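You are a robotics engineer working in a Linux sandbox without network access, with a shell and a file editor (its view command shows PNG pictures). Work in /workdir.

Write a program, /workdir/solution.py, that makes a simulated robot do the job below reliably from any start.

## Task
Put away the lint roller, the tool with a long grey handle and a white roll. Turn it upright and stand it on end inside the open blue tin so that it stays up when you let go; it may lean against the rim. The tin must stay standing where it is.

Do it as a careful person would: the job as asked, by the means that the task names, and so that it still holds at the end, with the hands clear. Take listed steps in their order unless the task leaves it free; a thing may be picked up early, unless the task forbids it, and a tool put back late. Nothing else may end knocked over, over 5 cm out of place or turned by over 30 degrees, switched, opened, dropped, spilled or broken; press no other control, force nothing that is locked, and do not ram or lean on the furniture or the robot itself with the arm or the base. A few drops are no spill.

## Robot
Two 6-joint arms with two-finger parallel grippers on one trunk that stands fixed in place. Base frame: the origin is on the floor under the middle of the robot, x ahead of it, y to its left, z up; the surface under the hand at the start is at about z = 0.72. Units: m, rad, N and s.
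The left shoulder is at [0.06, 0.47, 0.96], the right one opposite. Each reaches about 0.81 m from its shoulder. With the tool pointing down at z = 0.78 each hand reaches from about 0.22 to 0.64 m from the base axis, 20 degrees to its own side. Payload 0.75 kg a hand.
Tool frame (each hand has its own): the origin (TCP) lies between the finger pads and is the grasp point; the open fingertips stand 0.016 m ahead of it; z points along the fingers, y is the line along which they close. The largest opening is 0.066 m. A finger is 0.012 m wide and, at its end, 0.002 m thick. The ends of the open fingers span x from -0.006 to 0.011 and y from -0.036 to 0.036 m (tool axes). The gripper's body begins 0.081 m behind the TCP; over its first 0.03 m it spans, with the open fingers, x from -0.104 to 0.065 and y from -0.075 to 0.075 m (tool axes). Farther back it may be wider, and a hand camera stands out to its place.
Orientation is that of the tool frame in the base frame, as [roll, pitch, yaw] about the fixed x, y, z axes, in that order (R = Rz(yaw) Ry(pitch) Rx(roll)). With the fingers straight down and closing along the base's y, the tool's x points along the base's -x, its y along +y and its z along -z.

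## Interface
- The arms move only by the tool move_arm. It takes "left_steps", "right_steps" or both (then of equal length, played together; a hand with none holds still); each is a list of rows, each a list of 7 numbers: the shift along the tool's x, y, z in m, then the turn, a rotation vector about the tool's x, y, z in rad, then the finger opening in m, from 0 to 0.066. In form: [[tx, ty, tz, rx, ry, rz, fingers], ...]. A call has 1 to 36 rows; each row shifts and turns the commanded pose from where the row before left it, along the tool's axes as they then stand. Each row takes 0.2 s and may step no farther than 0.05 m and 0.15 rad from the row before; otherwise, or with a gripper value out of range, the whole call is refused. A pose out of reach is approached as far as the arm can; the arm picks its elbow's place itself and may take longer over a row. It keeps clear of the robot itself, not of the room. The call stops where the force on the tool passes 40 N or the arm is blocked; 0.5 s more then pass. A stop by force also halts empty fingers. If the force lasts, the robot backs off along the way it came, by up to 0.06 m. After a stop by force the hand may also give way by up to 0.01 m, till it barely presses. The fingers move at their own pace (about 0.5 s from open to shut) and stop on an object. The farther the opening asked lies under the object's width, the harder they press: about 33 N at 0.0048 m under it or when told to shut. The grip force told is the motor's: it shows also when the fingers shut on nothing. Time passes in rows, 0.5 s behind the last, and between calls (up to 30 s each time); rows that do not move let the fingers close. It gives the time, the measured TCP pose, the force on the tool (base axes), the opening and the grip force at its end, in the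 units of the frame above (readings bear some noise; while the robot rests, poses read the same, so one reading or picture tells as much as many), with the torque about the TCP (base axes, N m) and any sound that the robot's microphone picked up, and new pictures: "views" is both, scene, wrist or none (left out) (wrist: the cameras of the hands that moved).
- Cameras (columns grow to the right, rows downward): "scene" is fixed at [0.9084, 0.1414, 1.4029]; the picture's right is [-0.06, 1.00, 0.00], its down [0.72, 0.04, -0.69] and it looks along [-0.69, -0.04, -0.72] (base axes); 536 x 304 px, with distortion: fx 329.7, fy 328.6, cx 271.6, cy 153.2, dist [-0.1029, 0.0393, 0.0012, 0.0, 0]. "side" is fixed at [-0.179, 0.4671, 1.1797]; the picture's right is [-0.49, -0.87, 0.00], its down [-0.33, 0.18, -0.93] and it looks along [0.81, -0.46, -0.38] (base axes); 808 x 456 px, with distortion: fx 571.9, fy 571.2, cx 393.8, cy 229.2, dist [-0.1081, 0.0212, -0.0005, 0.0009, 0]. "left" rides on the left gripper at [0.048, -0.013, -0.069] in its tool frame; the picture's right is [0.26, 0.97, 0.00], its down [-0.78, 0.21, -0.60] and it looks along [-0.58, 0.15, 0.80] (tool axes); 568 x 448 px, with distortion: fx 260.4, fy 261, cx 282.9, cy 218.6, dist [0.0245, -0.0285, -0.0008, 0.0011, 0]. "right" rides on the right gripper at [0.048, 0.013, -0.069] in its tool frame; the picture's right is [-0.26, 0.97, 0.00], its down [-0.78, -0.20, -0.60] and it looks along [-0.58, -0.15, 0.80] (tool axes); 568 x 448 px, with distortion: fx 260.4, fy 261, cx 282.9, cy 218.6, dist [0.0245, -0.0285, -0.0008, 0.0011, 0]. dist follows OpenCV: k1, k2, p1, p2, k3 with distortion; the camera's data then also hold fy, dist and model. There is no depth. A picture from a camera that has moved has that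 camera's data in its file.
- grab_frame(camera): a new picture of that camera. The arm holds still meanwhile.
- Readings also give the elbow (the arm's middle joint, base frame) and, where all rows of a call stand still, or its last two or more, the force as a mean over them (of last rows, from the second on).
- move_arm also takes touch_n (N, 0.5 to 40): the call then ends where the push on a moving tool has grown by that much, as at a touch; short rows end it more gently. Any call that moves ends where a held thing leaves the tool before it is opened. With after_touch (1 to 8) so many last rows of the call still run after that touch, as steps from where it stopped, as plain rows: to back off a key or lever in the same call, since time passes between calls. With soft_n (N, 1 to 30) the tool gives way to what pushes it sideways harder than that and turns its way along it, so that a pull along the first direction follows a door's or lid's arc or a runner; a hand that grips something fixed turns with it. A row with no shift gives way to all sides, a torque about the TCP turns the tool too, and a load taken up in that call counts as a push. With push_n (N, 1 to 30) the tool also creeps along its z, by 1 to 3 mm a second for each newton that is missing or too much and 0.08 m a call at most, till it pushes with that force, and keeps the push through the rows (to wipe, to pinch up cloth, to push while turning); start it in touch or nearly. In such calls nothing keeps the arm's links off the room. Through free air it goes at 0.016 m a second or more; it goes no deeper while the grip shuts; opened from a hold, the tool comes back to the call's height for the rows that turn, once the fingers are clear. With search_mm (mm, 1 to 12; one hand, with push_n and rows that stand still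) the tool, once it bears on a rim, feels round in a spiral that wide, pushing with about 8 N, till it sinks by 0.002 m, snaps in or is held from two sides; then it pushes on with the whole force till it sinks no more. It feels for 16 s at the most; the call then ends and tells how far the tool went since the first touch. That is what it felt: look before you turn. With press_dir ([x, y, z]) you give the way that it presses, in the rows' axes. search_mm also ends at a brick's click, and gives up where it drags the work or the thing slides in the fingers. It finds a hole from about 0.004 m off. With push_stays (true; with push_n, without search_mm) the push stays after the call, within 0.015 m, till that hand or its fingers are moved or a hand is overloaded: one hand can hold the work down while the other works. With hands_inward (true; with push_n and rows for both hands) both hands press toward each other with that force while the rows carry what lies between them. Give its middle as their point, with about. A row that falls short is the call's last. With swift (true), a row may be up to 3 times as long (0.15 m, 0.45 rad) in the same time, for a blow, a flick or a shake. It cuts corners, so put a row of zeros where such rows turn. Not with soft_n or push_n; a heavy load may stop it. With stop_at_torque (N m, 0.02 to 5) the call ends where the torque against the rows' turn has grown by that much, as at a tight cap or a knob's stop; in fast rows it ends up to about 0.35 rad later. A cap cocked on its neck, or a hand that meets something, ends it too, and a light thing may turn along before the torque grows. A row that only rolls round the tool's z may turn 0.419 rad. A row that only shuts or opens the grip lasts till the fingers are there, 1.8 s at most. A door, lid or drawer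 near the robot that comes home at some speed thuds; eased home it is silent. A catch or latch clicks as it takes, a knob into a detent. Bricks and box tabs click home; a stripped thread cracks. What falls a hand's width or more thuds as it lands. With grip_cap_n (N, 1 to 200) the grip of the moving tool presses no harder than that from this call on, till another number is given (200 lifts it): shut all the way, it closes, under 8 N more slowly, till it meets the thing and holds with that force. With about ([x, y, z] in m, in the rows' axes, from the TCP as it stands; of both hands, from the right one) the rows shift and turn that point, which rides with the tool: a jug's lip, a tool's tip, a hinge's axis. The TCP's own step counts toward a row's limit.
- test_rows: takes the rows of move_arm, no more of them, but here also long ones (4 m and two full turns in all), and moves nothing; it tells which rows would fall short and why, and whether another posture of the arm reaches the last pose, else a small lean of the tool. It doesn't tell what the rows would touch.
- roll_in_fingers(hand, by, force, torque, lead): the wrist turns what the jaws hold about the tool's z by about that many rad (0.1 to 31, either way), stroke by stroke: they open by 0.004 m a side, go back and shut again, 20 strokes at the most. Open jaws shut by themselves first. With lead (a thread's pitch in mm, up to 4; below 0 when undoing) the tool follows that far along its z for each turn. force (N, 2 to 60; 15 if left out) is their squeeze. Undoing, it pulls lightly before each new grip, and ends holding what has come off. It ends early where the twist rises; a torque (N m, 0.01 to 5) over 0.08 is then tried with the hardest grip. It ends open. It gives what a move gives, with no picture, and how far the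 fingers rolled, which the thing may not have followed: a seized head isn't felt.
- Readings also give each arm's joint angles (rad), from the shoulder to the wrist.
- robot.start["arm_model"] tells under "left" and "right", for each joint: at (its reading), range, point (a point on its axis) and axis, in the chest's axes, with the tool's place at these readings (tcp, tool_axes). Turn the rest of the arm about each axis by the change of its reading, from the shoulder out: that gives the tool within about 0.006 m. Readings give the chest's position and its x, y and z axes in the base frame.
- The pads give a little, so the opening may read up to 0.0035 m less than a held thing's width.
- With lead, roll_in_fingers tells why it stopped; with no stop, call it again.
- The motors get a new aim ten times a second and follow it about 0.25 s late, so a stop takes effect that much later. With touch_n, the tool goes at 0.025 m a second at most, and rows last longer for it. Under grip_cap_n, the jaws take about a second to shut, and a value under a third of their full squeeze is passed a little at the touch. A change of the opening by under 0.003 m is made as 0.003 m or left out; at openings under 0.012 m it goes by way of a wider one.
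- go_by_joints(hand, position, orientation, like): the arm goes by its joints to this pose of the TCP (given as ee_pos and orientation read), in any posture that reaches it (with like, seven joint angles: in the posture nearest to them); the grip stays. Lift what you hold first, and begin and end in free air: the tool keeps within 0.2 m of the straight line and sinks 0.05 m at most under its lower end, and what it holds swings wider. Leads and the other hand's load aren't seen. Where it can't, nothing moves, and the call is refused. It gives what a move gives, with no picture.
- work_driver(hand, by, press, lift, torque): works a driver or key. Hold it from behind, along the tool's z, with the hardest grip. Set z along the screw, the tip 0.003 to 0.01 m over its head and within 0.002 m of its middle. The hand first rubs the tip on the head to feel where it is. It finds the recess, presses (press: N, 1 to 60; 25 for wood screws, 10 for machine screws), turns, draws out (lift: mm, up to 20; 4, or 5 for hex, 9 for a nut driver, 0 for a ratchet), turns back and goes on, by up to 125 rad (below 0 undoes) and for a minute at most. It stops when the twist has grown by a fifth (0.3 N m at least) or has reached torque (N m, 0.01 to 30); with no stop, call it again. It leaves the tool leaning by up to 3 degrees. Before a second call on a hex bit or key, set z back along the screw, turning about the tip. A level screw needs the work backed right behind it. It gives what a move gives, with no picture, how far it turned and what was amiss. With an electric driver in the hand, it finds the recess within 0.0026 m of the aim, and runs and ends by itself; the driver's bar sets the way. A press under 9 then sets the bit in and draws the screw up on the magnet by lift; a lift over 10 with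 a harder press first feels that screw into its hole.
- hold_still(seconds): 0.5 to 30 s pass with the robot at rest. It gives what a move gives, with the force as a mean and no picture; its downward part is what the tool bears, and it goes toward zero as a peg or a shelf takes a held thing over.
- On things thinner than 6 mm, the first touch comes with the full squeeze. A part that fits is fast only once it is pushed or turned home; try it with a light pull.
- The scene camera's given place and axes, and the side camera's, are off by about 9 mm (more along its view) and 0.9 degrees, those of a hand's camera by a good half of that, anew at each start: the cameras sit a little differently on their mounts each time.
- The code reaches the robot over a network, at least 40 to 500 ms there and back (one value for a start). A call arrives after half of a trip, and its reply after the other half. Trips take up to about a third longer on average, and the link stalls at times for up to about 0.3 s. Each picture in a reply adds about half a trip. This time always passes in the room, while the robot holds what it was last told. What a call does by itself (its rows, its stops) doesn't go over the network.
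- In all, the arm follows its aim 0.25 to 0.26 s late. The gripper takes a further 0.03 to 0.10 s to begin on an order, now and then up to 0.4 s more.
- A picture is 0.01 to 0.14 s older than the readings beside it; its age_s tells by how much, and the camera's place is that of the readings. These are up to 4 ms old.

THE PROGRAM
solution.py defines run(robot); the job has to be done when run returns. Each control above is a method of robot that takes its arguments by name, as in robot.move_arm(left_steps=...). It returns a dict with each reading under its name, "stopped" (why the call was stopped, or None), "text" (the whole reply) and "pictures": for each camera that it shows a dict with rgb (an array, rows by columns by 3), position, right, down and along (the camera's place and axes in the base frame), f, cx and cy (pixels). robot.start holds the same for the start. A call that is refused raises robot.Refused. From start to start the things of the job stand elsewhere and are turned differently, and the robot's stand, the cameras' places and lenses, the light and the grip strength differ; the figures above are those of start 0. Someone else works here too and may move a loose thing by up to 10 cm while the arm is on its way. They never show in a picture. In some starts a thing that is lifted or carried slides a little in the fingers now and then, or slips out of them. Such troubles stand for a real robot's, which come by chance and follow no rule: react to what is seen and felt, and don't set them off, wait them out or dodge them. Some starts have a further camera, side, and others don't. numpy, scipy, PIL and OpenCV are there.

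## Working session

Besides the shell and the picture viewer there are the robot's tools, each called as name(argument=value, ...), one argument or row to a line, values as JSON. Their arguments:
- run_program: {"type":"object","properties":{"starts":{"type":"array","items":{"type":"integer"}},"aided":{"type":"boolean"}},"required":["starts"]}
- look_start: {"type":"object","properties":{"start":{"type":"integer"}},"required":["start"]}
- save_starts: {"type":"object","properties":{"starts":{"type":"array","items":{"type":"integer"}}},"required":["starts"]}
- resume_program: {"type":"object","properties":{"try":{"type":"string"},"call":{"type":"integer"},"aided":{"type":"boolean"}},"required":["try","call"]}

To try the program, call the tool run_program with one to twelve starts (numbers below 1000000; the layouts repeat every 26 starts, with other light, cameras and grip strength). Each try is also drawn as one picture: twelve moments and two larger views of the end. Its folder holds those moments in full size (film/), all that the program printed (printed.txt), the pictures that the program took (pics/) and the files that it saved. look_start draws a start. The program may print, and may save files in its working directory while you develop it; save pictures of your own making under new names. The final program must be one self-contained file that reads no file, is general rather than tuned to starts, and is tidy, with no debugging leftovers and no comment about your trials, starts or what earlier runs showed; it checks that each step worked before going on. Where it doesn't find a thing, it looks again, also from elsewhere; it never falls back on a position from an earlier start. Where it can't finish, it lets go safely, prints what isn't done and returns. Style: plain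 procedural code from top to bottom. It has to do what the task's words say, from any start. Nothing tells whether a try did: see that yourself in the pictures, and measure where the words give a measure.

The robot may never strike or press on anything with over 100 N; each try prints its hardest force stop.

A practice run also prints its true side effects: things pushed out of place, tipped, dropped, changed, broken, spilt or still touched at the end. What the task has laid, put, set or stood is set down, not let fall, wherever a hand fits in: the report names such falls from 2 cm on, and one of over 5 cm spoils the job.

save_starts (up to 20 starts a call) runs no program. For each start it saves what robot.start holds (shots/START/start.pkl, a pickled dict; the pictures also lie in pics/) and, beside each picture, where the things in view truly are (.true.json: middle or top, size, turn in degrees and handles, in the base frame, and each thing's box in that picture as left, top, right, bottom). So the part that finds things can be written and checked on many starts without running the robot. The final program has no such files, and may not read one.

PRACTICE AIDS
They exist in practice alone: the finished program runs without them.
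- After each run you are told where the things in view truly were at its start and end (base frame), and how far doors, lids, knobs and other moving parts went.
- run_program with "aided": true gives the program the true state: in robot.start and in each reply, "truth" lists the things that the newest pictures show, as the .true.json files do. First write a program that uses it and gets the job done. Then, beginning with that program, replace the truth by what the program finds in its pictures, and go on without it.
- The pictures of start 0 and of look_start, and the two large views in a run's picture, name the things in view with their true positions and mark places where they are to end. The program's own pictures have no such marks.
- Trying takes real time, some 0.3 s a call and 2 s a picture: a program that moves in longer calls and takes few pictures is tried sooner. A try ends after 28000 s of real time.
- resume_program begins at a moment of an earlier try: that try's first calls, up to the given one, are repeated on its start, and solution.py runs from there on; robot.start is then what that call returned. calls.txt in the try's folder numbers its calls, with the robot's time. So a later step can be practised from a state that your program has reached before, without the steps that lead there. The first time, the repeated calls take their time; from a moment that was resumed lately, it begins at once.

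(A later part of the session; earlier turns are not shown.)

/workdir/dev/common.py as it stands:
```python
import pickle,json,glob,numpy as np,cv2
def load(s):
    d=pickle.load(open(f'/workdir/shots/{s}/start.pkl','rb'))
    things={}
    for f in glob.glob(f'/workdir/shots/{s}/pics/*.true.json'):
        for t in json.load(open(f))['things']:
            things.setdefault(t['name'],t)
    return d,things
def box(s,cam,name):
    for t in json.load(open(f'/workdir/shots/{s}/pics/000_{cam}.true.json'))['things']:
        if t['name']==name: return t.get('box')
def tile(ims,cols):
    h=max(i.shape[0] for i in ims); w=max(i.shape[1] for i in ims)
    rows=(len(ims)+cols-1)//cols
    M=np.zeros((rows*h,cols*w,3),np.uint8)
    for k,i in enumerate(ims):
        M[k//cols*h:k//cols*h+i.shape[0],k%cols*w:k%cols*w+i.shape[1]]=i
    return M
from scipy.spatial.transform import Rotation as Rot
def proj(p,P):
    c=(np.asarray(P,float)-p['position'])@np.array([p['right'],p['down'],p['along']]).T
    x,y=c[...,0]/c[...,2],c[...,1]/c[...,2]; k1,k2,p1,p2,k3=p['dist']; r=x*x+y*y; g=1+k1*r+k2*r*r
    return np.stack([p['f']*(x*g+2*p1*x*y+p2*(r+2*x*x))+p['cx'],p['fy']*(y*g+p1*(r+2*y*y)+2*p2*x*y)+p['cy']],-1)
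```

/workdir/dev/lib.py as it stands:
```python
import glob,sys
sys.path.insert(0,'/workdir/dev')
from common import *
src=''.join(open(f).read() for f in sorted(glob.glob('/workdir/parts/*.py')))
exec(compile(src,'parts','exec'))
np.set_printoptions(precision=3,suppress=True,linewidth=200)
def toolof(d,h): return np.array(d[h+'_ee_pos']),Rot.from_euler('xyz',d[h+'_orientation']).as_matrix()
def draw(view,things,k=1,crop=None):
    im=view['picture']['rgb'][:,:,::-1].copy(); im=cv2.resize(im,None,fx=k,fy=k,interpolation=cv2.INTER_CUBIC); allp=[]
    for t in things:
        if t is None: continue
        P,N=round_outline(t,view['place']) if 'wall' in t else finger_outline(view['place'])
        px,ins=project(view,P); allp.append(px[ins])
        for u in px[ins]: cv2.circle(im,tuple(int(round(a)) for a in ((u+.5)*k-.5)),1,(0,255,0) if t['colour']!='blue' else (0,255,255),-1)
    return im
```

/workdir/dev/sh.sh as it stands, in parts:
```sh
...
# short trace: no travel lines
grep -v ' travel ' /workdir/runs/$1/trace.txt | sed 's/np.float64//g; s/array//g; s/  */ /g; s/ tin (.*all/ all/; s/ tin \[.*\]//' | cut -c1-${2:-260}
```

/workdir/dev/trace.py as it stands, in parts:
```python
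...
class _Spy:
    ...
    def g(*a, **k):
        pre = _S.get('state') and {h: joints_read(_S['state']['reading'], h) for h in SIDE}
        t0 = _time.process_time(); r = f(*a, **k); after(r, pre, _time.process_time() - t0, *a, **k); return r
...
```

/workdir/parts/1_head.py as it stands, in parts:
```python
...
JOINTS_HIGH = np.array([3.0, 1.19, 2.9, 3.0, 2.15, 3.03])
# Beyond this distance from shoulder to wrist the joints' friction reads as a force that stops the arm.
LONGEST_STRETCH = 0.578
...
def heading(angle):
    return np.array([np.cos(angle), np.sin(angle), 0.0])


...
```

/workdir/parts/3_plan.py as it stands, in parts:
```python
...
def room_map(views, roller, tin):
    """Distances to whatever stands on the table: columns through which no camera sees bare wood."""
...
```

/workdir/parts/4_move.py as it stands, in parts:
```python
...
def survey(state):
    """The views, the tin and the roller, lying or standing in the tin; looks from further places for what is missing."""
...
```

```bash
cd /workdir; sed 's/np.float64//g; s/array//g; s/  */ /g' runs/007_start1/trace.txt | cut -c1-300 | head -60; grep -n STOP runs/007_start1/trace.txt
```

```text
#1 3.5 travel l to [0.375 0.372 1.04 ] dp [-0. 0. 7.] way [ 0.156 -0.187 0.179 -0.001 -0.003 1.229] lead [ 3. -18. 7. 1. -1. 3.] F 17 st 0.433 gap 0.066 j5 0.002
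#2 7.0 travel r to [ 0.375 -0.372 1.04 ] dp [-3. -3. 6.] way [-0.613 -0.43 0.411 -0.003 0.003 -1.791] lead [ 7. -13. -0. -14. 3. 4.] F 17 st 0.431 gap 0.066 j5 0.009
#7 0.0 survey 1.3s tin (([ 0.572, -0.025, 0.72 ]), ([77., 65., 72., 62.])) c [0.437 0.206 0.745] ax [-0.828 0.561 -0.004] seen [133. 0. 117. 77.] TRUE c [0.435, 0.211, 0.746] yaw -34.0 tilt 0 tin [0.573, -0.023, 0.775] mounts ['right', 'left']
plan 0.3s {'cost': (1.173919851048883), 'hand': 'left', 'shape': (0.14, (0.4886921905584123), 1), 'grip': (([0.127, 0. , 0.063]), ([-0.883, 0. , -0.469])), 'sideways': (0.0), 'opening': 0.066, 'width': 0.025, 'lay': None}
#8 17.2 travel l to [0.41 0.224 0.986] dp [-2. -0. 4.] way [-0.318 0.082 0.195 0.017 -0.746 2.336] lead [ 11. 13. 6. -34. -8. 59.] F 8 st 0.389 gap 0.066 j5 -0.051
#9 20.9 travel l to [0.41 0.224 0.806] dp [2. 3. 1.] way [ 0.015 0.377 0.229 0.016 -0.599 -0.002] lead [ 10. 18. 2. -106. -8. 132.] F 8 st 0.333 gap 0.066 j5 -0.19
#13 0.0 lying 0.6s c [0.436 0.205 0.746] ax [-0.829 0.559 -0.004] seen [77. 97. 74.] err [-2.3 0.1 -6.8 -0. 0.3 -1.1] all [([75., 97., 74.]), ([77., 97., 74.])] TRUE c [0.435, 0.211, 0.746] yaw -34.0 tilt 0 tin [0.573, -0.023, 0.775]
#14 24.9 travel l to [0.411 0.223 0.773] dp [ 3. -3. 2.] way [-0.008 0.105 -0.008 0.353 -0.093 -0.376] lead [ 6. 17. -5. -205. -20. 230.] F 10 st 0.337 gap 0.066 j5 -0.799
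#18 0.0 lying 0.6s c [0.435 0.204 0.746] ax [-0.83 0.557 -0.006] seen [ 82. 101. 63.] err [-1.3 0.9 -6.6 -0. -0.2 -0.6] all [([ 82., 101., 63.]), ([ 82., 101., 63.])] TRUE c [0.435, 0.211, 0.746] yaw -34.0 tilt 0 tin [0.573, -0.023, 0.775]
#25 80.1 travel l to [0.409 0.221 0.748] dp [2. 5. 5.] way [ 0.005 0.075 0.005 -1.396 -0.094 -4.866] lead [ -16. 34. 9. -704. -60. -5646.] F 4 st 0.336 gap 0.066 j5 0.058
#29 0.0 lying 0.4s c [0.454 0.184 0.746] ax [-0.939 -0.345 -0.009] seen [ 46. 125. 71.] err [-1.6 -2. -4.8 0.8 1.3 -2.7] all [None, ([ 46., 125., 71.])] TRUE c [0.452, 0.185, 0.746] yaw 20.0 tilt 0 tin [0.573, -0.023, 0.775]
#32 100.8 travel l to [0.377 0.25 0.833] dp [-0. -4. 12.] way [-0. -0.33 0.149 -0.025 0.181 0.025] lead [ -28. -8. 27. 149. -48. 6066.] F 16 st 0.303 gap 0.066 j5 -2.976
#33 102.2 fingers left 0.066 0.066 0.0
#35 111.1 travel l to [0.376 0.246 0.845] dp [-2. 2. 0.] way [ 0. 0. 0. 0. -0. -0.] lead [ -41. -3. 23. 165. -55. -2985.] F 14 st 0.302 gap 0.066 j5 -2.833
#37 119.5 travel l to [0.375 0.372 1.04 ] dp [ -37. -121. -176.] way [ 0.275 -0.224 -0.549 0.308 1.228 0.697] lead [ 357. -122. -670. 104. 1227. -1908.] F 15 st 0.274 gap 0.066 j5 -3.054
 !! STOP stopped in row 18 (left hand): the force on the tool passed its limit at 64 N (the readings are from after the stop); the commanded pose is now the measured one
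#38 123.5 travel l to [0.375 0.372 1.04 ] dp [ -63. -107. -305.] way [ 0.353 -0.084 -0.654 0.084 1.221 -1.912] lead [0. 0. 0. 0. 0. 0.] F 5 st 0.276 gap 0.0655 j5 -1.705
#43 0.0 survey 1.1s tin (([ 0.572, -0.024, 0.72 ]), ([ 0., 64., 72., 61.])) c [0.454 0.182 0.746] ax [-0.934 -0.356 -0.009] seen [ 0. 0. 125. 78.] TRUE c [0.452, 0.184, 0.746] yaw 21.0 tilt 0 tin [0.573, -0.023, 0.775] mounts ['right', 'left']
plan 3.6s {'cost': (7.3405662282190685), 'hand': 'left', 'shape': (0.14, (-0.20943951023931956), 1), 'grip': (([ 0.14 , 0. , -0.032]), ([-0.978, 0. , 0.208])), 'sideways': (0.0), 'opening': 0.066, 'width': 0.025, 'lay': None}
#45 134.9 travel l to [0.415 0.174 1.048] dp [ -60. 13. -255.] way [-0.164 0.001 -1.414 1.258 1.445 2.671] lead [ -132. 6. -1143. 953. 1170. 2216.] F 8 st 0.350 gap 0.066 j5 -2.016
 !! STOP stopped in row 15 (left hand): the force on the tool passed its limit at 46 N (the readings are from after the stop); the commanded pose is now the measured one
#46 138.4 travel l to [0.421 0.17 0.808] dp [-67. -2. -62.] way [-0.128 0.221 -0.666 0.938 0.498 2.325] lead [0. 0. 0. 0. 0. 0.] F 1 st 0.364 gap 0.066 j5 -2.154
#47 142.2 travel l to [0.353 0.207 0.827] dp [1. 1. 5.] way [ 0.09 -0.274 0.088 0.265 0.164 -0.218] lead [ -8. -27. 4. 23. -10. -42.] F 16 st 0.341 gap 0.066 j5 -2.4
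#48 143.5 fingers left 0.066 0.066 0.0
#49 148.2 travel l to [0.354 0.208 1.072] dp [-2. 7. 7.] way [ 0. -0.34 -0.454 0.331 0.687 -0.524] lead [-19. -10. -27. 16. 4. -31.] F 10 st 0.443 gap 0.066 j5 -2.738
#50 152.2 travel l to [0.375 0.372 1.04 ] dp [ -3. -56. 7.] way [0.223 0.006 0.049 0.403 0.201 2.307] lead [ 76. 11. 10. 166. 88. 861.] F 7 st 0.434 gap 0.066 j5 -2.993
#51 156.8 travel l to [0.375 0.372 1.04 ] dp [ -9. -56. -4.] way [0.072 0.008 0.004 0.149 0.082 0.857] lead [ 79. 2. -7. 202. 108. 883.] F 17 st 0.429 gap 0.066 j5 -2.96
#56 0.0 survey 1.0s tin (([ 0.572, -0.024, 0.72 ]), ([ 0., 64., 70., 63.])) c [0.456 0.186 0.746] ax [-0.979 -0.203 -0.011] seen [105. 0. 125. 75.] TRUE c [0.453, 0.188, 0.746] yaw 12.0 tilt 0 tin [0.573, -0.023, 0.775] mounts ['right', 'left']
plan 0.2s {'cost': (4.164793512924219), 'hand': 'left', 'shape': (0.14, (0.13962634015954636), 1), 'grip': (([0.142, 0. , 0.025]), ([-0.99 , 0. , -0.139])), 'sideways': (0.3490658503988659), 'opening': 0.052, 'width': 0.025, 'lay': None}
#58 165.6 travel l to [0.416 0.203 0.812] dp [ 52. 45. 176.] way [-0.226 0.475 0.23 -0.146 -0.999 2.696] lead [-155. 244. 323. -147. -547. 2712.] F 16 st 0.447 gap 0.066 j5 -2.955
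#61 183.2 travel l to [0.416 0.203 0.812] dp [ 78. 5. 160.] way [-0.151 0.241 0.317 -0.143 -0.541 2.692] lead [-134. 211. 443. -101. -474. 2715.] F 17 st 0.463 gap 0.066 j5 -2.896
#65 0.0 lying 0.7s c [0.448 0.189 0.746] ax [-0.979 -0.204 -0.011] seen [ 38. 122. 74.] err [ 2.6 -2.7 -1.4 0.3 -3.3 -0.6] all [([ 38., 122., 74.]), ([ 0., 124., 75.])] TRUE c [0.453, 0.188, 0.746] yaw 12.0 tilt 0 tin [0.573, -0.023, 0.775]
#68 203.0 travel l to [0.406 0.208 0.813] dp [ 92. -6. 168.] way [-0.101 0.115 0.405 -0.123 -0.378 2.716] lead [-111. 208. 453. -146. -375. 2774.] F 17 st 0.462 gap 0.066 j5 -2.899
#72 0.0 lying 0.6s c [0.449 0.189 0.746] ax [-0.979 -0.203 -0.011] seen [ 33. 123. 75.] err [ 2. -2.6 -1.7 0.2 -3.7 -0.5] all [([ 33., 123., 75.]), ([ 0., 125., 75.])] TRUE c [0.453, 0.188, 0.746] yaw 12.0 tilt 0 tin [0.573, -0.023, 0.775]
#75 222.3 travel l to [0.408 0.208 0.813] dp [ 88. -4. 166.] way [-0.086 0.133 0.392 -0.127 -0.321 2.756] lead [-109. 224. 417. -135. -342. 2769.] F 15 st 0.457 gap 0.066 j5 -2.887
#79 0.0 lying 0.5s c [0.449 0.189 0.746] ax [-0.979 -0.204 -0.012] seen [ 33. 123. 74.] err [ 1.9 -2.7 -1.5 0.3 -3.7 -0.5] all [([ 33., 123., 74.]), ([ 0., 124., 75.])] TRUE c [0.453, 0.188, 0.746] yaw 12.0 tilt 0 tin [0.573, -0.023, 0.775]
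#82 241.8 travel l to [0.408 0.208 0.813] dp [ 89. -5. 166.] way [-0.088 0.144 0.368 -0.121 -0.304 2.756] lead [-105. 221. 424. -150. -343. 2779.] F 17 st 0.459 gap 0.066 j5 -2.897
#86 0.0 lying 0.5s c [0.449 0.189 0.746] ax [-0.979 -0.204 -0.013] seen [ 33. 123. 75.] err [ 2.3 -2.7 -1.3 0.3 -3.6 -0.5] all [([ 33., 123., 75.]), ([ 0., 124., 75.])] TRUE c [0.453, 0.188, 0.746] yaw 12.0 tilt 0 tin [0.573, -0.023, 0.775]
#89 261.1 travel l to [0.407 0.208 0.813] dp [ 89. -5. 166.] way [-0.087 0.138 0.38 -0.129 -0.311 2.759] lead [-107. 218. 430. -149. -358. 2785.] F 17 st 0.459 gap 0.066 j5 -2.894
#93 0.0 lying 0.5s c [0.449 0.189 0.746] ax [-0.979 -0.203 -0.013] seen [ 33. 123. 74.] err [ 1.9 -2.6 -1.4 0.3 -3.8 -0.4] all [([ 33., 123., 74.]), ([ 0., 124., 74.])] TRUE c [0.453, 0.188, 0.746] yaw 12.0 tilt 0 tin [0.573, -0.023, 0.775]
#96 280.4 travel l to [0.408 0.208 0.813] dp [ 89. -5. 166.] way [-0.086 0.141 0.374 -0.125 -0.311 2.762] lead [-104. 222. 421. -153. -343. 2787.] F 17 st 0.458 gap 0.066 j5 -2.899
#100 0.0 lying 0.5s c [0.449 0.19 0.746] ax [-0.979 -0.203 -0.013] seen [ 33. 123. 75.] err [ 2.1 -2.4 -1.3 0.4 -3.7 -0.5] all [([ 33., 123., 75.]), ([ 0., 124., 74.])] TRUE c [0.453, 0.188, 0.746] yaw 12.0 tilt 0 tin [0.573, -0.023, 0.775]
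#103 299.7 travel l to [0.407 0.208 0.813] dp [ 91. -7. 168.] way [-0.084 0.141 0.375 -0.133 -0.307 2.764] lead [-102. 215. 440. -161. -357. 2793.] F 18 st 0.461 gap 0.066 j5 -2.904
#107 0.0 lying 0.7s c [0.449 0.189 0.746] ax [-0.979 -0.203 -0.013] seen [ 32. 123. 75.] err [ 1.8 -2.7 -1.5 0.3 -3.8 -0.5] all [([ 32., 123., 75.]), ([ 0., 125., 74.])] TRUE c [0.453, 0.188, 0.746] yaw 12.0 tilt 0 tin [0.573, -0.023, 0.775]
#110 319.2 travel l to [0.408 0.208 0.813] dp [ 90. -6. 166.] way [-0.081 0.137 0.386 -0.139 -0.312 2.771] lead [-103. 218. 427. -151. -344. 2790.] F 18 st 0.459 gap 0.066 j5 -2.897
#114 0.0 lying 0.8s c [0.449 0.189 0.746] ax [-0.979 -0.203 -0.013] seen [ 33. 124. 75.] err [ 1.8 -2.6 -1.5 0.3 -3.8 -0.5] all [([ 33., 124., 75.]), ([ 0., 124., 74.])] TRUE c [0.453, 0.188, 0.746] yaw 12.0 tilt 0 tin [0.573, -0.023, 0.775]
#117 339.1 travel l to [0.408 0.208 0.813] dp [ 89. -5. 166.] way [-0.084 0.138 0.377 -0.131 -0.304 2.77 ] lead [-104. 223. 418. -150. -339. 2787.] F 17 st 0.457 gap 0.066 j5 -2.897
#121 0.0 lying 0.8s c [0.449 0.189 0.746] ax [-0.979 -0.203 -0.013] seen [ 32. 123. 74.] err [ 2. -2.7 -1.5 0.3 -3.7 -0.5] all [([ 32., 123., 74.]), ([ 0., 124., 75.])] TRUE c [0.453, 0.188, 0.746] yaw 12.0 tilt 0 tin [0.573, -0.023, 0.775]
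#123 351.7 travel l to [0.467 0.236 1.057] dp [-133. 166. 116.] way [ 0.041 -0.187 -0.012 0.013 0.203 -0.009] lead [-255. 319. 76. -136. -758. 2484.] F 14 st 0.479 gap 0.066 j5 -3.053
#124 353.1 fingers left 0.066 0.066 0.0
#125 356.9 travel l to [0.334 0.402 1.173] dp [-13. -53. 70.] way [ 0. 0. -0. 0. 0. 0.] lead [ 64. 63. 285. 143. -109. -4882.] F 13 st 0.519 gap 0.066 j5 -2.892
#128 363.1 travel l to [0.375 0.372 1.04 ] dp [-37. -30. 193.] way [-0.034 0.193 0.466 0.251 -0.339 -1.501] lead [ -23. 254. 463. 249. -273. 3868.] F 20 st 0.511 gap 0.066 j5 -2.913
#131 371.5 travel l to [0.375 0.372 1.04 ] dp [-24. -56. 174.] way [-0.019 0.191 0.413 0.229 -0.233 3.888] lead [ 20. 321. 306. 260. -36. 3414.] F 17 st 0.483 gap 0.066 j5 -2.901
#136 0.0 survey 1.1s tin (([ 0.569, -0.024, 0.72 ]), ([48., 62., 76., 64.])) c [0.452 0.187 0.746] ax [-0.978 -0.211 -0.007] seen [128. 0. 124. 76.] TRUE c [0.453, 0.188, 0.746] yaw 12.0 tilt 0 tin [0.573, -0.023, 0.775] mounts ['right', 'left']
plan 0.2s {'cost': (3.88632868689884), 'hand': 'left', 'shape': (0.14, (0.13962634015954636), 1), 'grip': (([0.142, 0. , 0.025]), ([-0.99 , 0. , -0.139])), 'sideways': (0.3490658503988659), 'opening': 0.052, 'width': 0.025, 'lay': None}
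#139 387.3 travel l to [0.412 0.204 0.811] dp [-44. 37. 166.] way [-0.248 0.717 0.517 -0.089 -1.067 5.216] lead [ -86. 552. 38. 2. -499. 2708.] F 8 st 0.371 gap 0.066 j5 -2.805
#142 405.1 travel l to [0.412 0.204 0.811] dp [-53. 68. 160.] way [-0.082 0.472 -0.012 0.006 -0.464 2.688] lead [-145. 594. -75. -47. -555. 2700.] F 8 st 0.360 gap 0.066 j5 -2.862
#146 0.0 lying 0.6s c [0.452 0.187 0.746] ax [-0.979 -0.204 -0.009] seen [120. 125. 76.] err [-0.1 -0.8 0.2 -0. -4.1 -0.6] all [([120., 124., 75.]), ([120., 125., 76.])] TRUE c [0.453, 0.188, 0.746] yaw 12.0 tilt 0 tin [0.573, -0.023, 0.775]
#149 424.8 travel l to [0.413 0.204 0.811] dp [-59. 85. 157.] way [-0.106 0.533 -0.106 -0.078 -0.421 2.694] lead [-158. 669. -230. -105. -415. 2723.] F 8 st 0.341 gap 0.066 j5 -2.871
#153 0.0 lying 0.5s c [0.452 0.186 0.746] ax [-0.979 -0.204 -0.011] seen [114. 124. 76.] err [-0.1 -0.5 0.6 -0. -4. -0.6] all [([114., 124., 76.]), ([114., 124., 76.])] TRUE c [0.453, 0.188, 0.746] yaw 12.0 tilt 0 tin [0.573, -0.023, 0.775]
16:   !! STOP stopped in row 18 (left hand): the force on the tool passed its limit at 64 N (the readings are from after the stop); the commanded pose is now the measured one
21:   !! STOP stopped in row 15 (left hand): the force on the tool passed its limit at 46 N (the readings are from after the stop); the commanded pose is now the measured one
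```

```bash
cd /workdir; sed 's/np.float64//g; s/array//g; s/  */ /g' runs/007_start0/trace.txt | cut -c1-250 | sed -n 5,34p; python - <<'E'
import pickle
L=pickle.load(open('runs/007_start1/log.pkl','rb'))
for i in (19,20,25,36,37,57):
    print(i,L[i][0],[l for l in L[i][2]['text'].split('\n') if not l.startswith(('left_','right_','chest','clock'))])
E
```

```text
#8 17.3 travel l to [0.489 0.196 0.812] dp [ 4. -3. 7.] way [-0.158 0.945 -0.597 -0.288 -0.15 -1.155] lead [-2. 9. 0. -5. -9. -3.] F 18 st 0.541 gap 0.066 j5 0.286
#9 18.6 travel l to [0.489 0.196 0.812] dp [ 2. -2. 1.] way [ 0.002 0.006 0.016 -0.001 -0.003 0.001] lead [-0. 9. 10. -5. -2. 2.] F 8 st 0.539 gap 0.066 j5 0.288
#13 0.0 lying 1.0s c [0.452 0.186 0.745] ax [0.999 0.038 0.002] seen [ 57. 92. 118.] err [ 4.2 -2.1 -1.7 -0.7 1.7 3.9] all [([ 57., 92., 118.]), ([ 57., 91., 118.])] TRUE c [0.454, 0.186, 0.746] yaw -178.0 tilt 0 tin [0.563, 0.044, 0.775]
#14 24.7 travel l to [0.482 0.194 0.774] dp [ 1. -0. 1.] way [-0.02 0.048 0.044 0.024 -0.082 0.069] lead [ -4. 5. 22. 0. -17. 7.] F 7 st 0.535 gap 0.066 j5 0.26
#18 0.0 lying 1.1s c [0.451 0.186 0.746] ax [ 0.999 0.032 -0.007] seen [ 75. 81. 110.] err [ 3.4 -1.8 -2.4 -0.3 3. 3.7] all [([ 64., 82., 109.]), ([ 75., 81., 110.])] TRUE c [0.454, 0.186, 0.746] yaw -178.0 tilt 0 tin [0.563, 0.044, 0.775]
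#19 30.3 travel l to [0.483 0.189 0.75 ] dp [-2. 1. -1.] way [-0.007 0.038 0.015 -0.015 -0.07 0.017] lead [-2. 10. 10. -8. -9. 11.] F 6 st 0.531 gap 0.066 j5 0.267
#23 0.0 lying 1.1s c [0.451 0.185 0.746] ax [ 0.999 0.037 -0.007] seen [ 65. 63. 113.] err [ 2.9 -1.6 -1.7 -0.1 2.8 4. ] all [([ 65., 63., 113.]), ([ 64., 0., 110.])] TRUE c [0.454, 0.186, 0.746] yaw -178.0 tilt 0 tin [0.563, 0.044, 0.775]
#24 35.9 fingers left 0.0 0.0229 33.2
 !! STOP stopped in row 13 (left hand): the held thing left the tool; the commanded pose is now the measured one
#25 39.7 travel l to [0.48 0.19 0.813] dp [ 5. -2. 7.] way [ 0. -0.117 -0.01 0.011 0.123 -0.035] lead [0. 0. 0. 0. 0. 0.] F 10 st 0.534 gap 0.0 j5 0.253
#26 41.7 fingers left 0.066 0.0658 0.1
#27 45.9 travel l to [0.505 0.202 0.907] dp [ 1. -0. 7.] way [ 0.04 -0.053 -0.201 0.014 0.256 -0.025] lead [ 3. -24. -15. 5. 7. -2.] F 10 st 0.560 gap 0.0658 j5 0.241
#28 47.5 fingers left 0.066 0.0658 0.0
#29 48.8 travel l to [0.506 0.202 0.914] dp [-1. 1. -1.] way [ 0. -0.001 0.002 0. -0.001 0. ] lead [ 2. -24. 2. 3. 2. -2.] F 29 st 0.560 gap 0.0658 j5 0.239
#30 52.2 travel l to [0.375 0.372 1.04 ] dp [-3. 1. 7.] way [ 0.149 -0.816 0.763 0.239 -0.072 1.138] lead [ 2. -2. -9. 6. 8. 4.] F 16 st 0.430 gap 0.0658 j5 0.002
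#35 0.0 survey 1.4s tin (([0.567, 0.041, 0.72 ]), ([76., 83., 72., 77.])) c [0.474 0.18 0.745] ax [0.998 0.065 0.006] seen [116. 0. 127. 120.] TRUE c [0.474, 0.184, 0.746] yaw -176.0 tilt 0 tin [0.563, 0.044, 0.775] mounts ['right', 'left']
plan 0.3s {'cost': (2.46572514354341), 'hand': 'left', 'shape': (0.14, (0.2792526803190927), 1), 'grip': (([0.138, 0. , 0.042]), ([-0.961, 0. , -0.276])), 'sideways': (-0.17453292519943295), 'opening': 0.066, 'width': 0.025, 'lay': None}
#36 61.5 travel l to [0.508 0.194 0.812] dp [ 2. -2. 8.] way [-0.149 1.024 -0.745 -0.284 -0.076 -1.187] lead [ -2. 19. -16. -4. -1. -8.] F 23 st 0.555 gap 0.0658 j5 0.288
#37 62.7 travel l to [0.508 0.194 0.812] dp [ 0. -2. -0.] way [ 0.002 0.016 -0. 0. 0.005 -0.004] lead [ 0. 15. -9. 0. 4. -3.] F 24 st 0.556 gap 0.0658 j5 0.29
#41 0.0 lying 1.0s c [0.472 0.183 0.746] ax [0.998 0.066 0.005] seen [ 59. 92. 119.] err [ 4.2 -2.2 -0.9 -0.8 1.4 3.9] all [([ 59., 92., 119.]), ([ 59., 92., 118.])] TRUE c [0.474, 0.184, 0.746] yaw -176.0 tilt 0 tin [0.563, 0.044, 0.775]
#42 68.9 travel l to [0.502 0.192 0.774] dp [-0. -1. 1.] way [-0.018 0.041 0.048 0.03 -0.09 0.068] lead [-2. 18. 3. 3. -4. 4.] F 8 st 0.550 gap 0.0658 j5 0.26
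#46 0.0 lying 1.0s c [0.47 0.183 0.746] ax [ 0.998 0.056 -0.006] seen [ 71. 87. 112.] err [ 3.8 -1.8 -1.6 -0.3 2.7 3.5] all [([ 71., 87., 112.]), ([ 70., 88., 112.])] TRUE c [0.474, 0.184, 0.746] yaw -176.0 tilt 0 tin [0.563, 0.044, 0.775]
#47 74.4 travel l to [0.501 0.187 0.75 ] dp [-2. -1. -2.] way [-0.006 0.041 0.004 -0.01 -0.059 0.015] lead [ -2. 11. 9. -0. -12. 7.] F 7 st 0.550 gap 0.0658 j5 0.272
#51 0.0 lying 1.1s c [0.471 0.183 0.746] ax [ 0.998 0.057 -0.009] seen [ 66. 70. 111.] err [ 2.8 -1.4 -0.9 -0.1 2.2 3.6] all [([ 66., 70., 111.]), ([ 67., 71., 109.])] TRUE c [0.474, 0.184, 0.746] yaw -176.0 tilt 0 tin [0.563, 0.044, 0.775]
#52 80.3 fingers left 0.0 0.0229 33.1
#53 83.7 travel l to [0.5 0.185 0.813] dp [ 4. -1. 5.] way [ 0. -0.113 -0.011 0.009 0.119 -0.034] lead [ 0. -38. 4. 1. -4. -4.] F 10 st 0.554 gap 0.0229 j5 0.26
#57 0.0 held 0.6s grip (([ 0.135, -0.014, 0.038]), ([-0.966, 0.056, -0.254])) end-foot [-199. 132. 94.] c [0.472 0.176 0.816] ax [0.999 0.038 0.019] seen [106. 62. 87.] tin (([0.562, 0.04 , 0.72 ]), ([83., 72., 62.])) all [([106., 61., 86.]), ([106.,
#58 92.0 travel l to [0.439 0.217 1.058] dp [-0. 0. 7.] way [ 0. -0.428 -0.053 -0.005 0.465 -0.123] lead [ -0. -25. -12. -3. 7. -8.] F 11 st 0.560 gap 0.0229 j5 0.265
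#59 99.2 travel l to [0.57 0.047 1.026] dp [-2. -0. 4.] way [-0.215 0.06 0.517 0.264 -1.998 0.546] lead [ -1. 12. 4. 32. -11. -34.] F 8 st 0.483 gap 0.0226 j5 0.03
#60 102.6 travel r to [ 0.391 -0.136 1. ] dp [2. 2. 3.] way [ 0.499 0.104 0.251 -0.015 -1.114 0.886] lead [ 3. 1. 16. 4. -5. -1.] F 7 st 0.378 gap 0.066 j5 -0.012
19 move_arm ["left joints allow a turn about the tool's z of: [1.396, -5.236]"]
20 move_arm ["left joints allow a turn about the tool's z of: [2.443, -4.538]"]
25 move_arm ["left joints allow a turn about the tool's z of: [6.283, -2.967]"]
36 move_arm ['left hand out of reach, approached as far as the arm can: row 35 (row 35: joint 4 at its end (1 is at the shoulder); short by 0.007 m and 0.035 rad)', "left joints allow a turn about the tool's z of: [3.491, -2.618]"]
37 move_arm ['left hand out of reach, approached as far as the arm can: row 1 (row 1: joint 4 at its end (1 is at the shoulder); short by 0.011 m and 0.052 rad)', "left joints allow a turn about the tool's z of: [3.491, -2.618]"]
57 move_arm ['left hand out of reach, approached as far as the arm can: row 23 (row 23: joint 6 at its end (1 is at the shoulder); short by 0.012 m and 0.122 rad)', "left joints allow a turn about the tool's z of: [0.0, -6.109]", 'stops so far: 2, the hardest at 64 N']
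```

View /workdir/runs/007_start6/film.png

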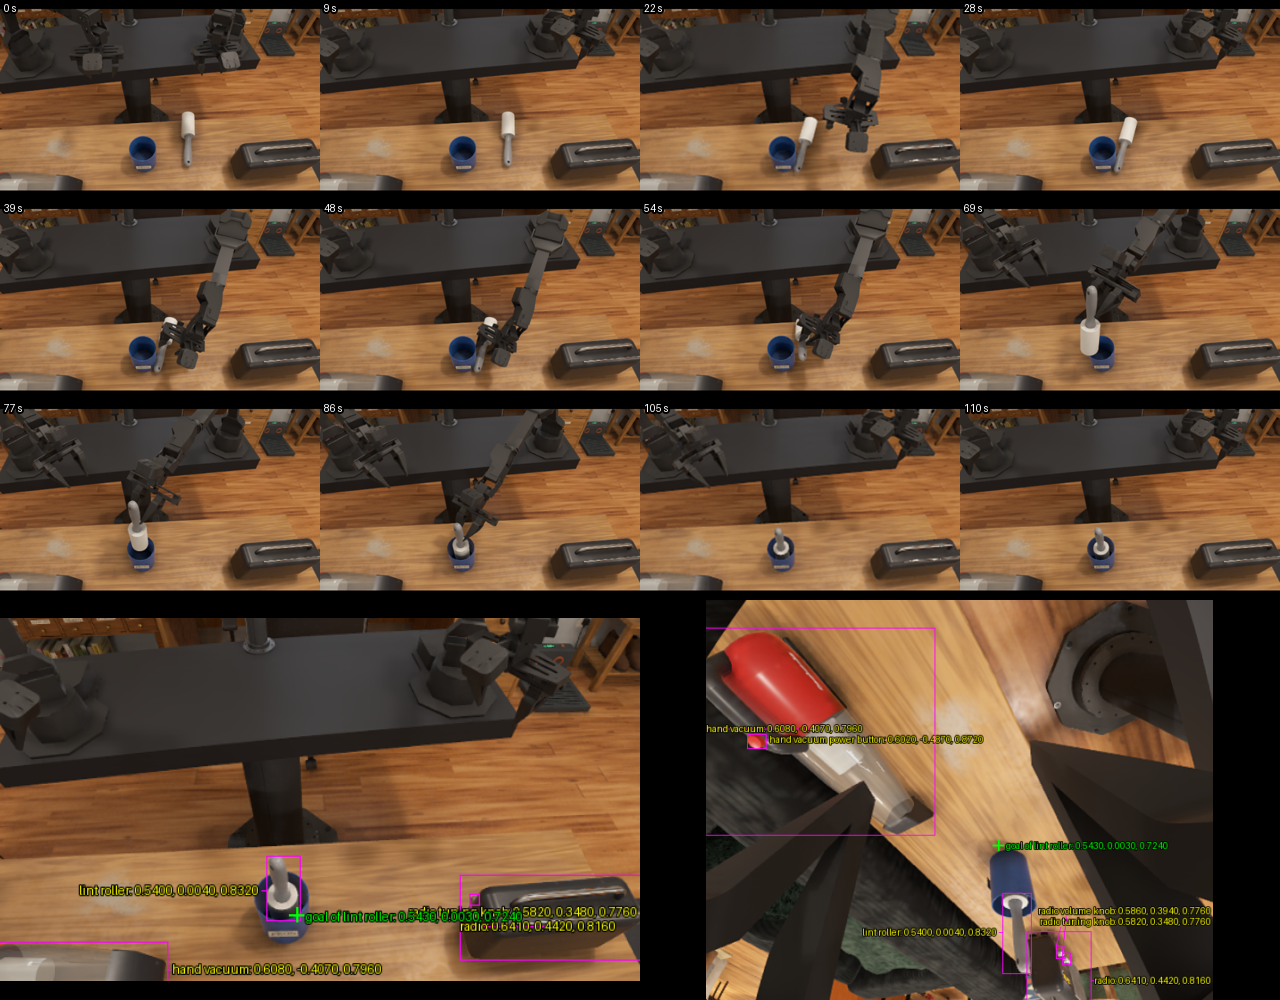

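```bash
cd /workdir; python - <<'E'
import pickle
L=pickle.load(open('runs/007_start6/log.pkl','rb'))
last=None
for i,(n,kw,r) in enumerate(L):
    t={x['name']:x for x in r.get('truth') or []}
    cur=(t.get('pegs tin',{}).get('centre'),t.get('lint roller',{}).get('centre'))
    if cur!=last and cur[0]: print(i,n,kw.get('camera'),r.get('clock'),cur,t.get('lint roller',{}).get('yaw'),t.get('lint roller',{}).get('tilt')); last=cur
E
cat > dev/leads.py <<'E'
import sys,re,glob,numpy as np
np.set_printoptions(precision=1,suppress=True,linewidth=200)
R=[]
for f in sys.argv[1:]:
    for l in open(f+'/trace.txt'):
        m=re.search(r'travel (.) to \[(.*?)\] dp \[(.*?)\] way \[(.*?)\] lead \[(.*?)\] F (\d+) st ([\d.]+)',l)
        if m:
            a=[np.array(x.split(),float) for x in m.groups()[1:5]]
            if np.abs(a[3]).max()<100 and np.abs(a[3]).max()>0: R.append((m[1],*a,float(m[6]),float(m[7])))
for j in range(6):
    for sg in (1,-1):
        for lo,hi in ((0.01,0.15),(0.15,9)):
            v=np.array([(r[4][j],np.hypot(r[1][0]-.06,abs(r[1][1]-(.47 if r[0]=='l' else -.47)))) for r in R if lo<sg*r[3][j]<=hi])
            if len(v)>2: print('j',j,'dir',sg,'size',lo,'n',len(v),'pct',np.percentile(v[:,0],[5,25,50,75,95]),'near/far',[np.round(np.median(v[k,0]),1) if k.sum() else None for k in (v[:,1]<.42,(v[:,1]>=.42)&(v[:,1]<.6),v[:,1]>=.6)])
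E
python dev/leads.py runs/006_start0 runs/007_start[03456]
```

```text
0 start None 0.0 ([0.545, 0.008, 0.775], [0.49, 0.184, 0.746]) 167.0 0
8 move_arm None 14.4 ([0.545, 0.008, 0.775], [0.501, 0.099, 0.746]) 151.0 52
9 move_arm None 15.3 ([0.545, 0.008, 0.775], [0.501, 0.09, 0.746]) 157.0 36
40 move_arm None 50.2 ([0.543, 0.003, 0.775], [0.499, 0.088, 0.746]) 156.0 35
41 move_arm None 53.2 ([0.543, 0.003, 0.775], [0.498, 0.082, 0.791]) 171.0 44
46 move_arm None 59.5 ([0.543, 0.003, 0.775], [0.462, 0.103, 1.03]) -179.0 54
47 move_arm None 64.9 ([0.543, 0.003, 0.775], [0.547, -0.013, 1.002]) -35.0 105
48 move_arm None 68.0 ([0.543, 0.003, 0.775], [0.548, -0.012, 1.002]) -34.0 105
53 move_arm None 72.9 ([0.543, 0.003, 0.775], [0.548, 0.006, 0.971]) 42.0 90
58 move_arm None 76.0 ([0.543, 0.003, 0.775], [0.543, 0.002, 0.966]) 153.0 89
63 move_arm None 80.2 ([0.543, 0.003, 0.775], [0.542, 0.0, 0.917]) 144.0 89
64 hold_still None 81.2 ([0.543, 0.003, 0.775], [0.542, 0.001, 0.917]) 140.0 89
68 move_arm None 84.5 ([0.543, 0.003, 0.775], [0.543, 0.004, 0.865]) 143.0 89
73 move_arm None 88.2 ([0.543, 0.003, 0.775], [0.54, 0.002, 0.834]) 118.0 89
78 move_arm None 92.5 ([0.543, 0.003, 0.775], [0.54, 0.004, 0.832]) 130.0 90
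j 0 dir 1 size 0.01 n 12 pct [1.6 2.  3.  3.2 4.4] near/far [np.float64(3.0), np.float64(3.0), np.float64(2.5)]
j 0 dir 1 size 0.15 n 17 pct [-9.2 -4.  -1.   2.   4. ] near/far [np.float64(-1.0), np.float64(1.5), None]
j 0 dir -1 size 0.01 n 12 pct [-4.5 -3.2 -2.  -1.   0. ] near/far [np.float64(-2.5), np.float64(-2.0), np.float64(-2.0)]
j 0 dir -1 size 0.15 n 26 pct [-25.2  -3.   -1.    5.    9.5] near/far [np.float64(5.0), np.float64(-2.0), np.float64(-3.0)]
j 1 dir 1 size 0.01 n 42 pct [ 1.   4.   9.  10.8 15. ] near/far [np.float64(12.0), np.float64(8.0), np.float64(9.0)]
j 1 dir 1 size 0.15 n 13 pct [ 2.8  8.   9.  12.  19.4] near/far [np.float64(17.5), np.float64(9.0), np.float64(8.5)]
j 1 dir -1 size 0.01 n 18 pct [-60.2 -40.2 -36.5 -27.  -10.9] near/far [np.float64(-19.0), np.float64(-36.0), np.float64(-41.0)]
j 1 dir -1 size 0.15 n 40 pct [-38.  -27.5 -16.5 -12.   -1.9] near/far [np.float64(-13.0), np.float64(-30.0), None]
j 2 dir 1 size 0.01 n 31 pct [ 1.   3.5 10.  18.  22. ] near/far [np.float64(8.0), np.float64(10.0), np.float64(17.0)]
j 2 dir 1 size 0.15 n 34 pct [-1.7  4.   7.  10.  29.3] near/far [np.float64(4.0), np.float64(10.0), np.float64(7.0)]
j 2 dir -1 size 0.01 n 14 pct [-15.4 -11.2  -6.5  -2.8   3.3] near/far [None, np.float64(-6.5), np.float64(-7.5)]
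j 2 dir -1 size 0.15 n 26 pct [-16.8 -14.   -9.5  -4.2   6. ] near/far [np.float64(-12.0), np.float64(-5.0), np.float64(-7.5)]
j 3 dir 1 size 0.01 n 25 pct [-15.4  -4.    3.    6.   15.2] near/far [np.float64(-12.0), np.float64(2.5), np.float64(4.5)]
j 3 dir 1 size 0.15 n 10 pct [-19.8  -4.    5.    7.5  21.6] near/far [np.float64(5.5), np.float64(2.0), np.float64(0.5)]
j 3 dir -1 size 0.01 n 31 pct [-33.5  -9.   -4.    0.5  14.5] near/far [np.float64(2.0), np.float64(-4.0), np.float64(-7.0)]
j 3 dir -1 size 0.15 n 10 pct [-44.8  -5.8  -3.5   1.8   8.9] near/far [np.float64(-0.5), np.float64(-4.0), np.float64(-74.0)]
j 4 dir 1 size 0.01 n 12 pct [-6.5 -4.   1.   3.5  5. ] near/far [np.float64(5.0), np.float64(0.5), np.float64(-5.0)]
j 4 dir 1 size 0.15 n 30 pct [-2.5  2.2  4.   7.  11. ] near/far [np.float64(5.0), np.float64(3.0), np.float64(0.5)]
j 4 dir -1 size 0.01 n 40 pct [-21.  -13.2 -10.   -5.5   1. ] near/far [np.float64(2.0), np.float64(-10.0), np.float64(-11.0)]
j 4 dir -1 size 0.15 n 24 pct [-15.8 -11.5  -7.   -5.   -3.2] near/far [np.float64(-4.5), np.float64(-6.5), np.float64(-11.0)]
j 5 dir 1 size 0.01 n 29 pct [-9.8  4.   6.  11.  28.2] near/far [np.float64(6.0), np.float64(6.0), np.float64(8.0)]
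j 5 dir 1 size 0.15 n 28 pct [-23.6  -3.2   2.    7.    9. ] near/far [np.float64(0.0), np.float64(7.5), np.float64(0.5)]
j 5 dir -1 size 0.01 n 18 pct [-20.4  -8.8  -4.   -2.    2.4] near/far [None, np.float64(-4.0), np.float64(-5.0)]
j 5 dir -1 size 0.15 n 23 pct [-29.6  -7.5   1.    5.   12.9] near/far [np.float64(4.0), np.float64(-7.0), np.float64(68.0)]
```

```bash
cd /workdir; cat > dev/replay.py <<'E'
import pickle,glob,json,cv2,numpy as np
def load_run(name):
    d='/workdir/runs/'+name; L=pickle.load(open(d+'/log.pkl','rb'))
    files=sorted(f for f in glob.glob(d+'/pics/*.png')); k=[f for f in files if '/000_' not in f]
    for i,(n,kw,r) in enumerate(L):
        for c,p in r.get('pictures',{}).items():
            f=d+'/pics/000_%s.png'%c if i==0 else k.pop(0)
            assert f.endswith(c+'.png'),(f,c); p['file']=f
    return L
def pic(p): return dict(p,rgb=cv2.imread(p['file'])[:,:,::-1].copy())
class Fake:
    """replays from call i on"""
    def __init__(s,L,i): s.L,s.i=L,i
    def __getattr__(s,name):
        def f(**kw):
            n,k,r=s.L[s.i]; s.i+=1; assert n==name,(n,name,s.i-1)
            return dict(r,pictures={c:pic(p) for c,p in r.get('pictures',{}).items()})
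        return f
def state_at(g,L,i):
    """state whose next call is call i"""
    start=dict(L[0][2],pictures={c:pic(p) for c,p in L[0][2]['pictures'].items()})
    st=dict(robot=Fake(L,i),reading=start,mount={},opening={h:g['OPEN'] for h in g['SIDE']},aim={},fixed=[c for c in start['pictures'] if c not in g['SIDE']],stops=0)
    for h in g['SIDE']: g['calibrate'](st,h,start['pictures'][h])
    st['reading']=[r for n,k,r in L[:i] if 'left_ee_pos' in r][-1]
    return st
def truth_at(L,i):
    T={}
    for n,k,r in L[:i+1]:
        for t in r.get('truth') or []: T[t['name']]=t
    return T
E
cat > dev/t_room.py <<'E'
from lib import *
from replay import *
ims=[]
for name in sys.argv[1:]:
    L=load_run(name); st=state_at(globals(),L,3); views,tin,rol=survey(st); t=truth_at(L,3)
    room=room_map(views,rol,tin)
    H=(room['distance']<0).sum(2); im=cv2.applyColorMap((H*12).astype(np.uint8),cv2.COLORMAP_JET); im=cv2.resize(im,None,fx=4,fy=4,interpolation=0)
    px=lambda P:(int((P[1]+0.55)*400+1),int((P[0]-0.2)*400+1))
    for n,th in t.items():
        if 'size' in th and 'centre' in th:
            a=np.radians(th['yaw']); u=heading(a)*th['size'][0]/2; w=heading(a+np.pi/2)*th['size'][1]/2; c=np.array(th['centre'])
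            cv2.polylines(im,[np.array([px(c+u+w),px(c+u-w),px(c-u-w),px(c-u+w)])],True,(255,255,255),1)
    cv2.putText(im,name,(5,20),0,0.6,(255,255,255),2); ims.append(im)
    ims+= [cv2.resize(draw(v,[tin,rol]),(355,280)) for v in views[:2]]
cv2.imwrite('z.png',np.vstack([np.hstack(ims[i:i+3]) for i in range(0,len(ims),3)]))
E
cd dev; python t_room.py 007_start0 007_start3 007_start4 007_start5 007_start6
```

```text
(no output)
```

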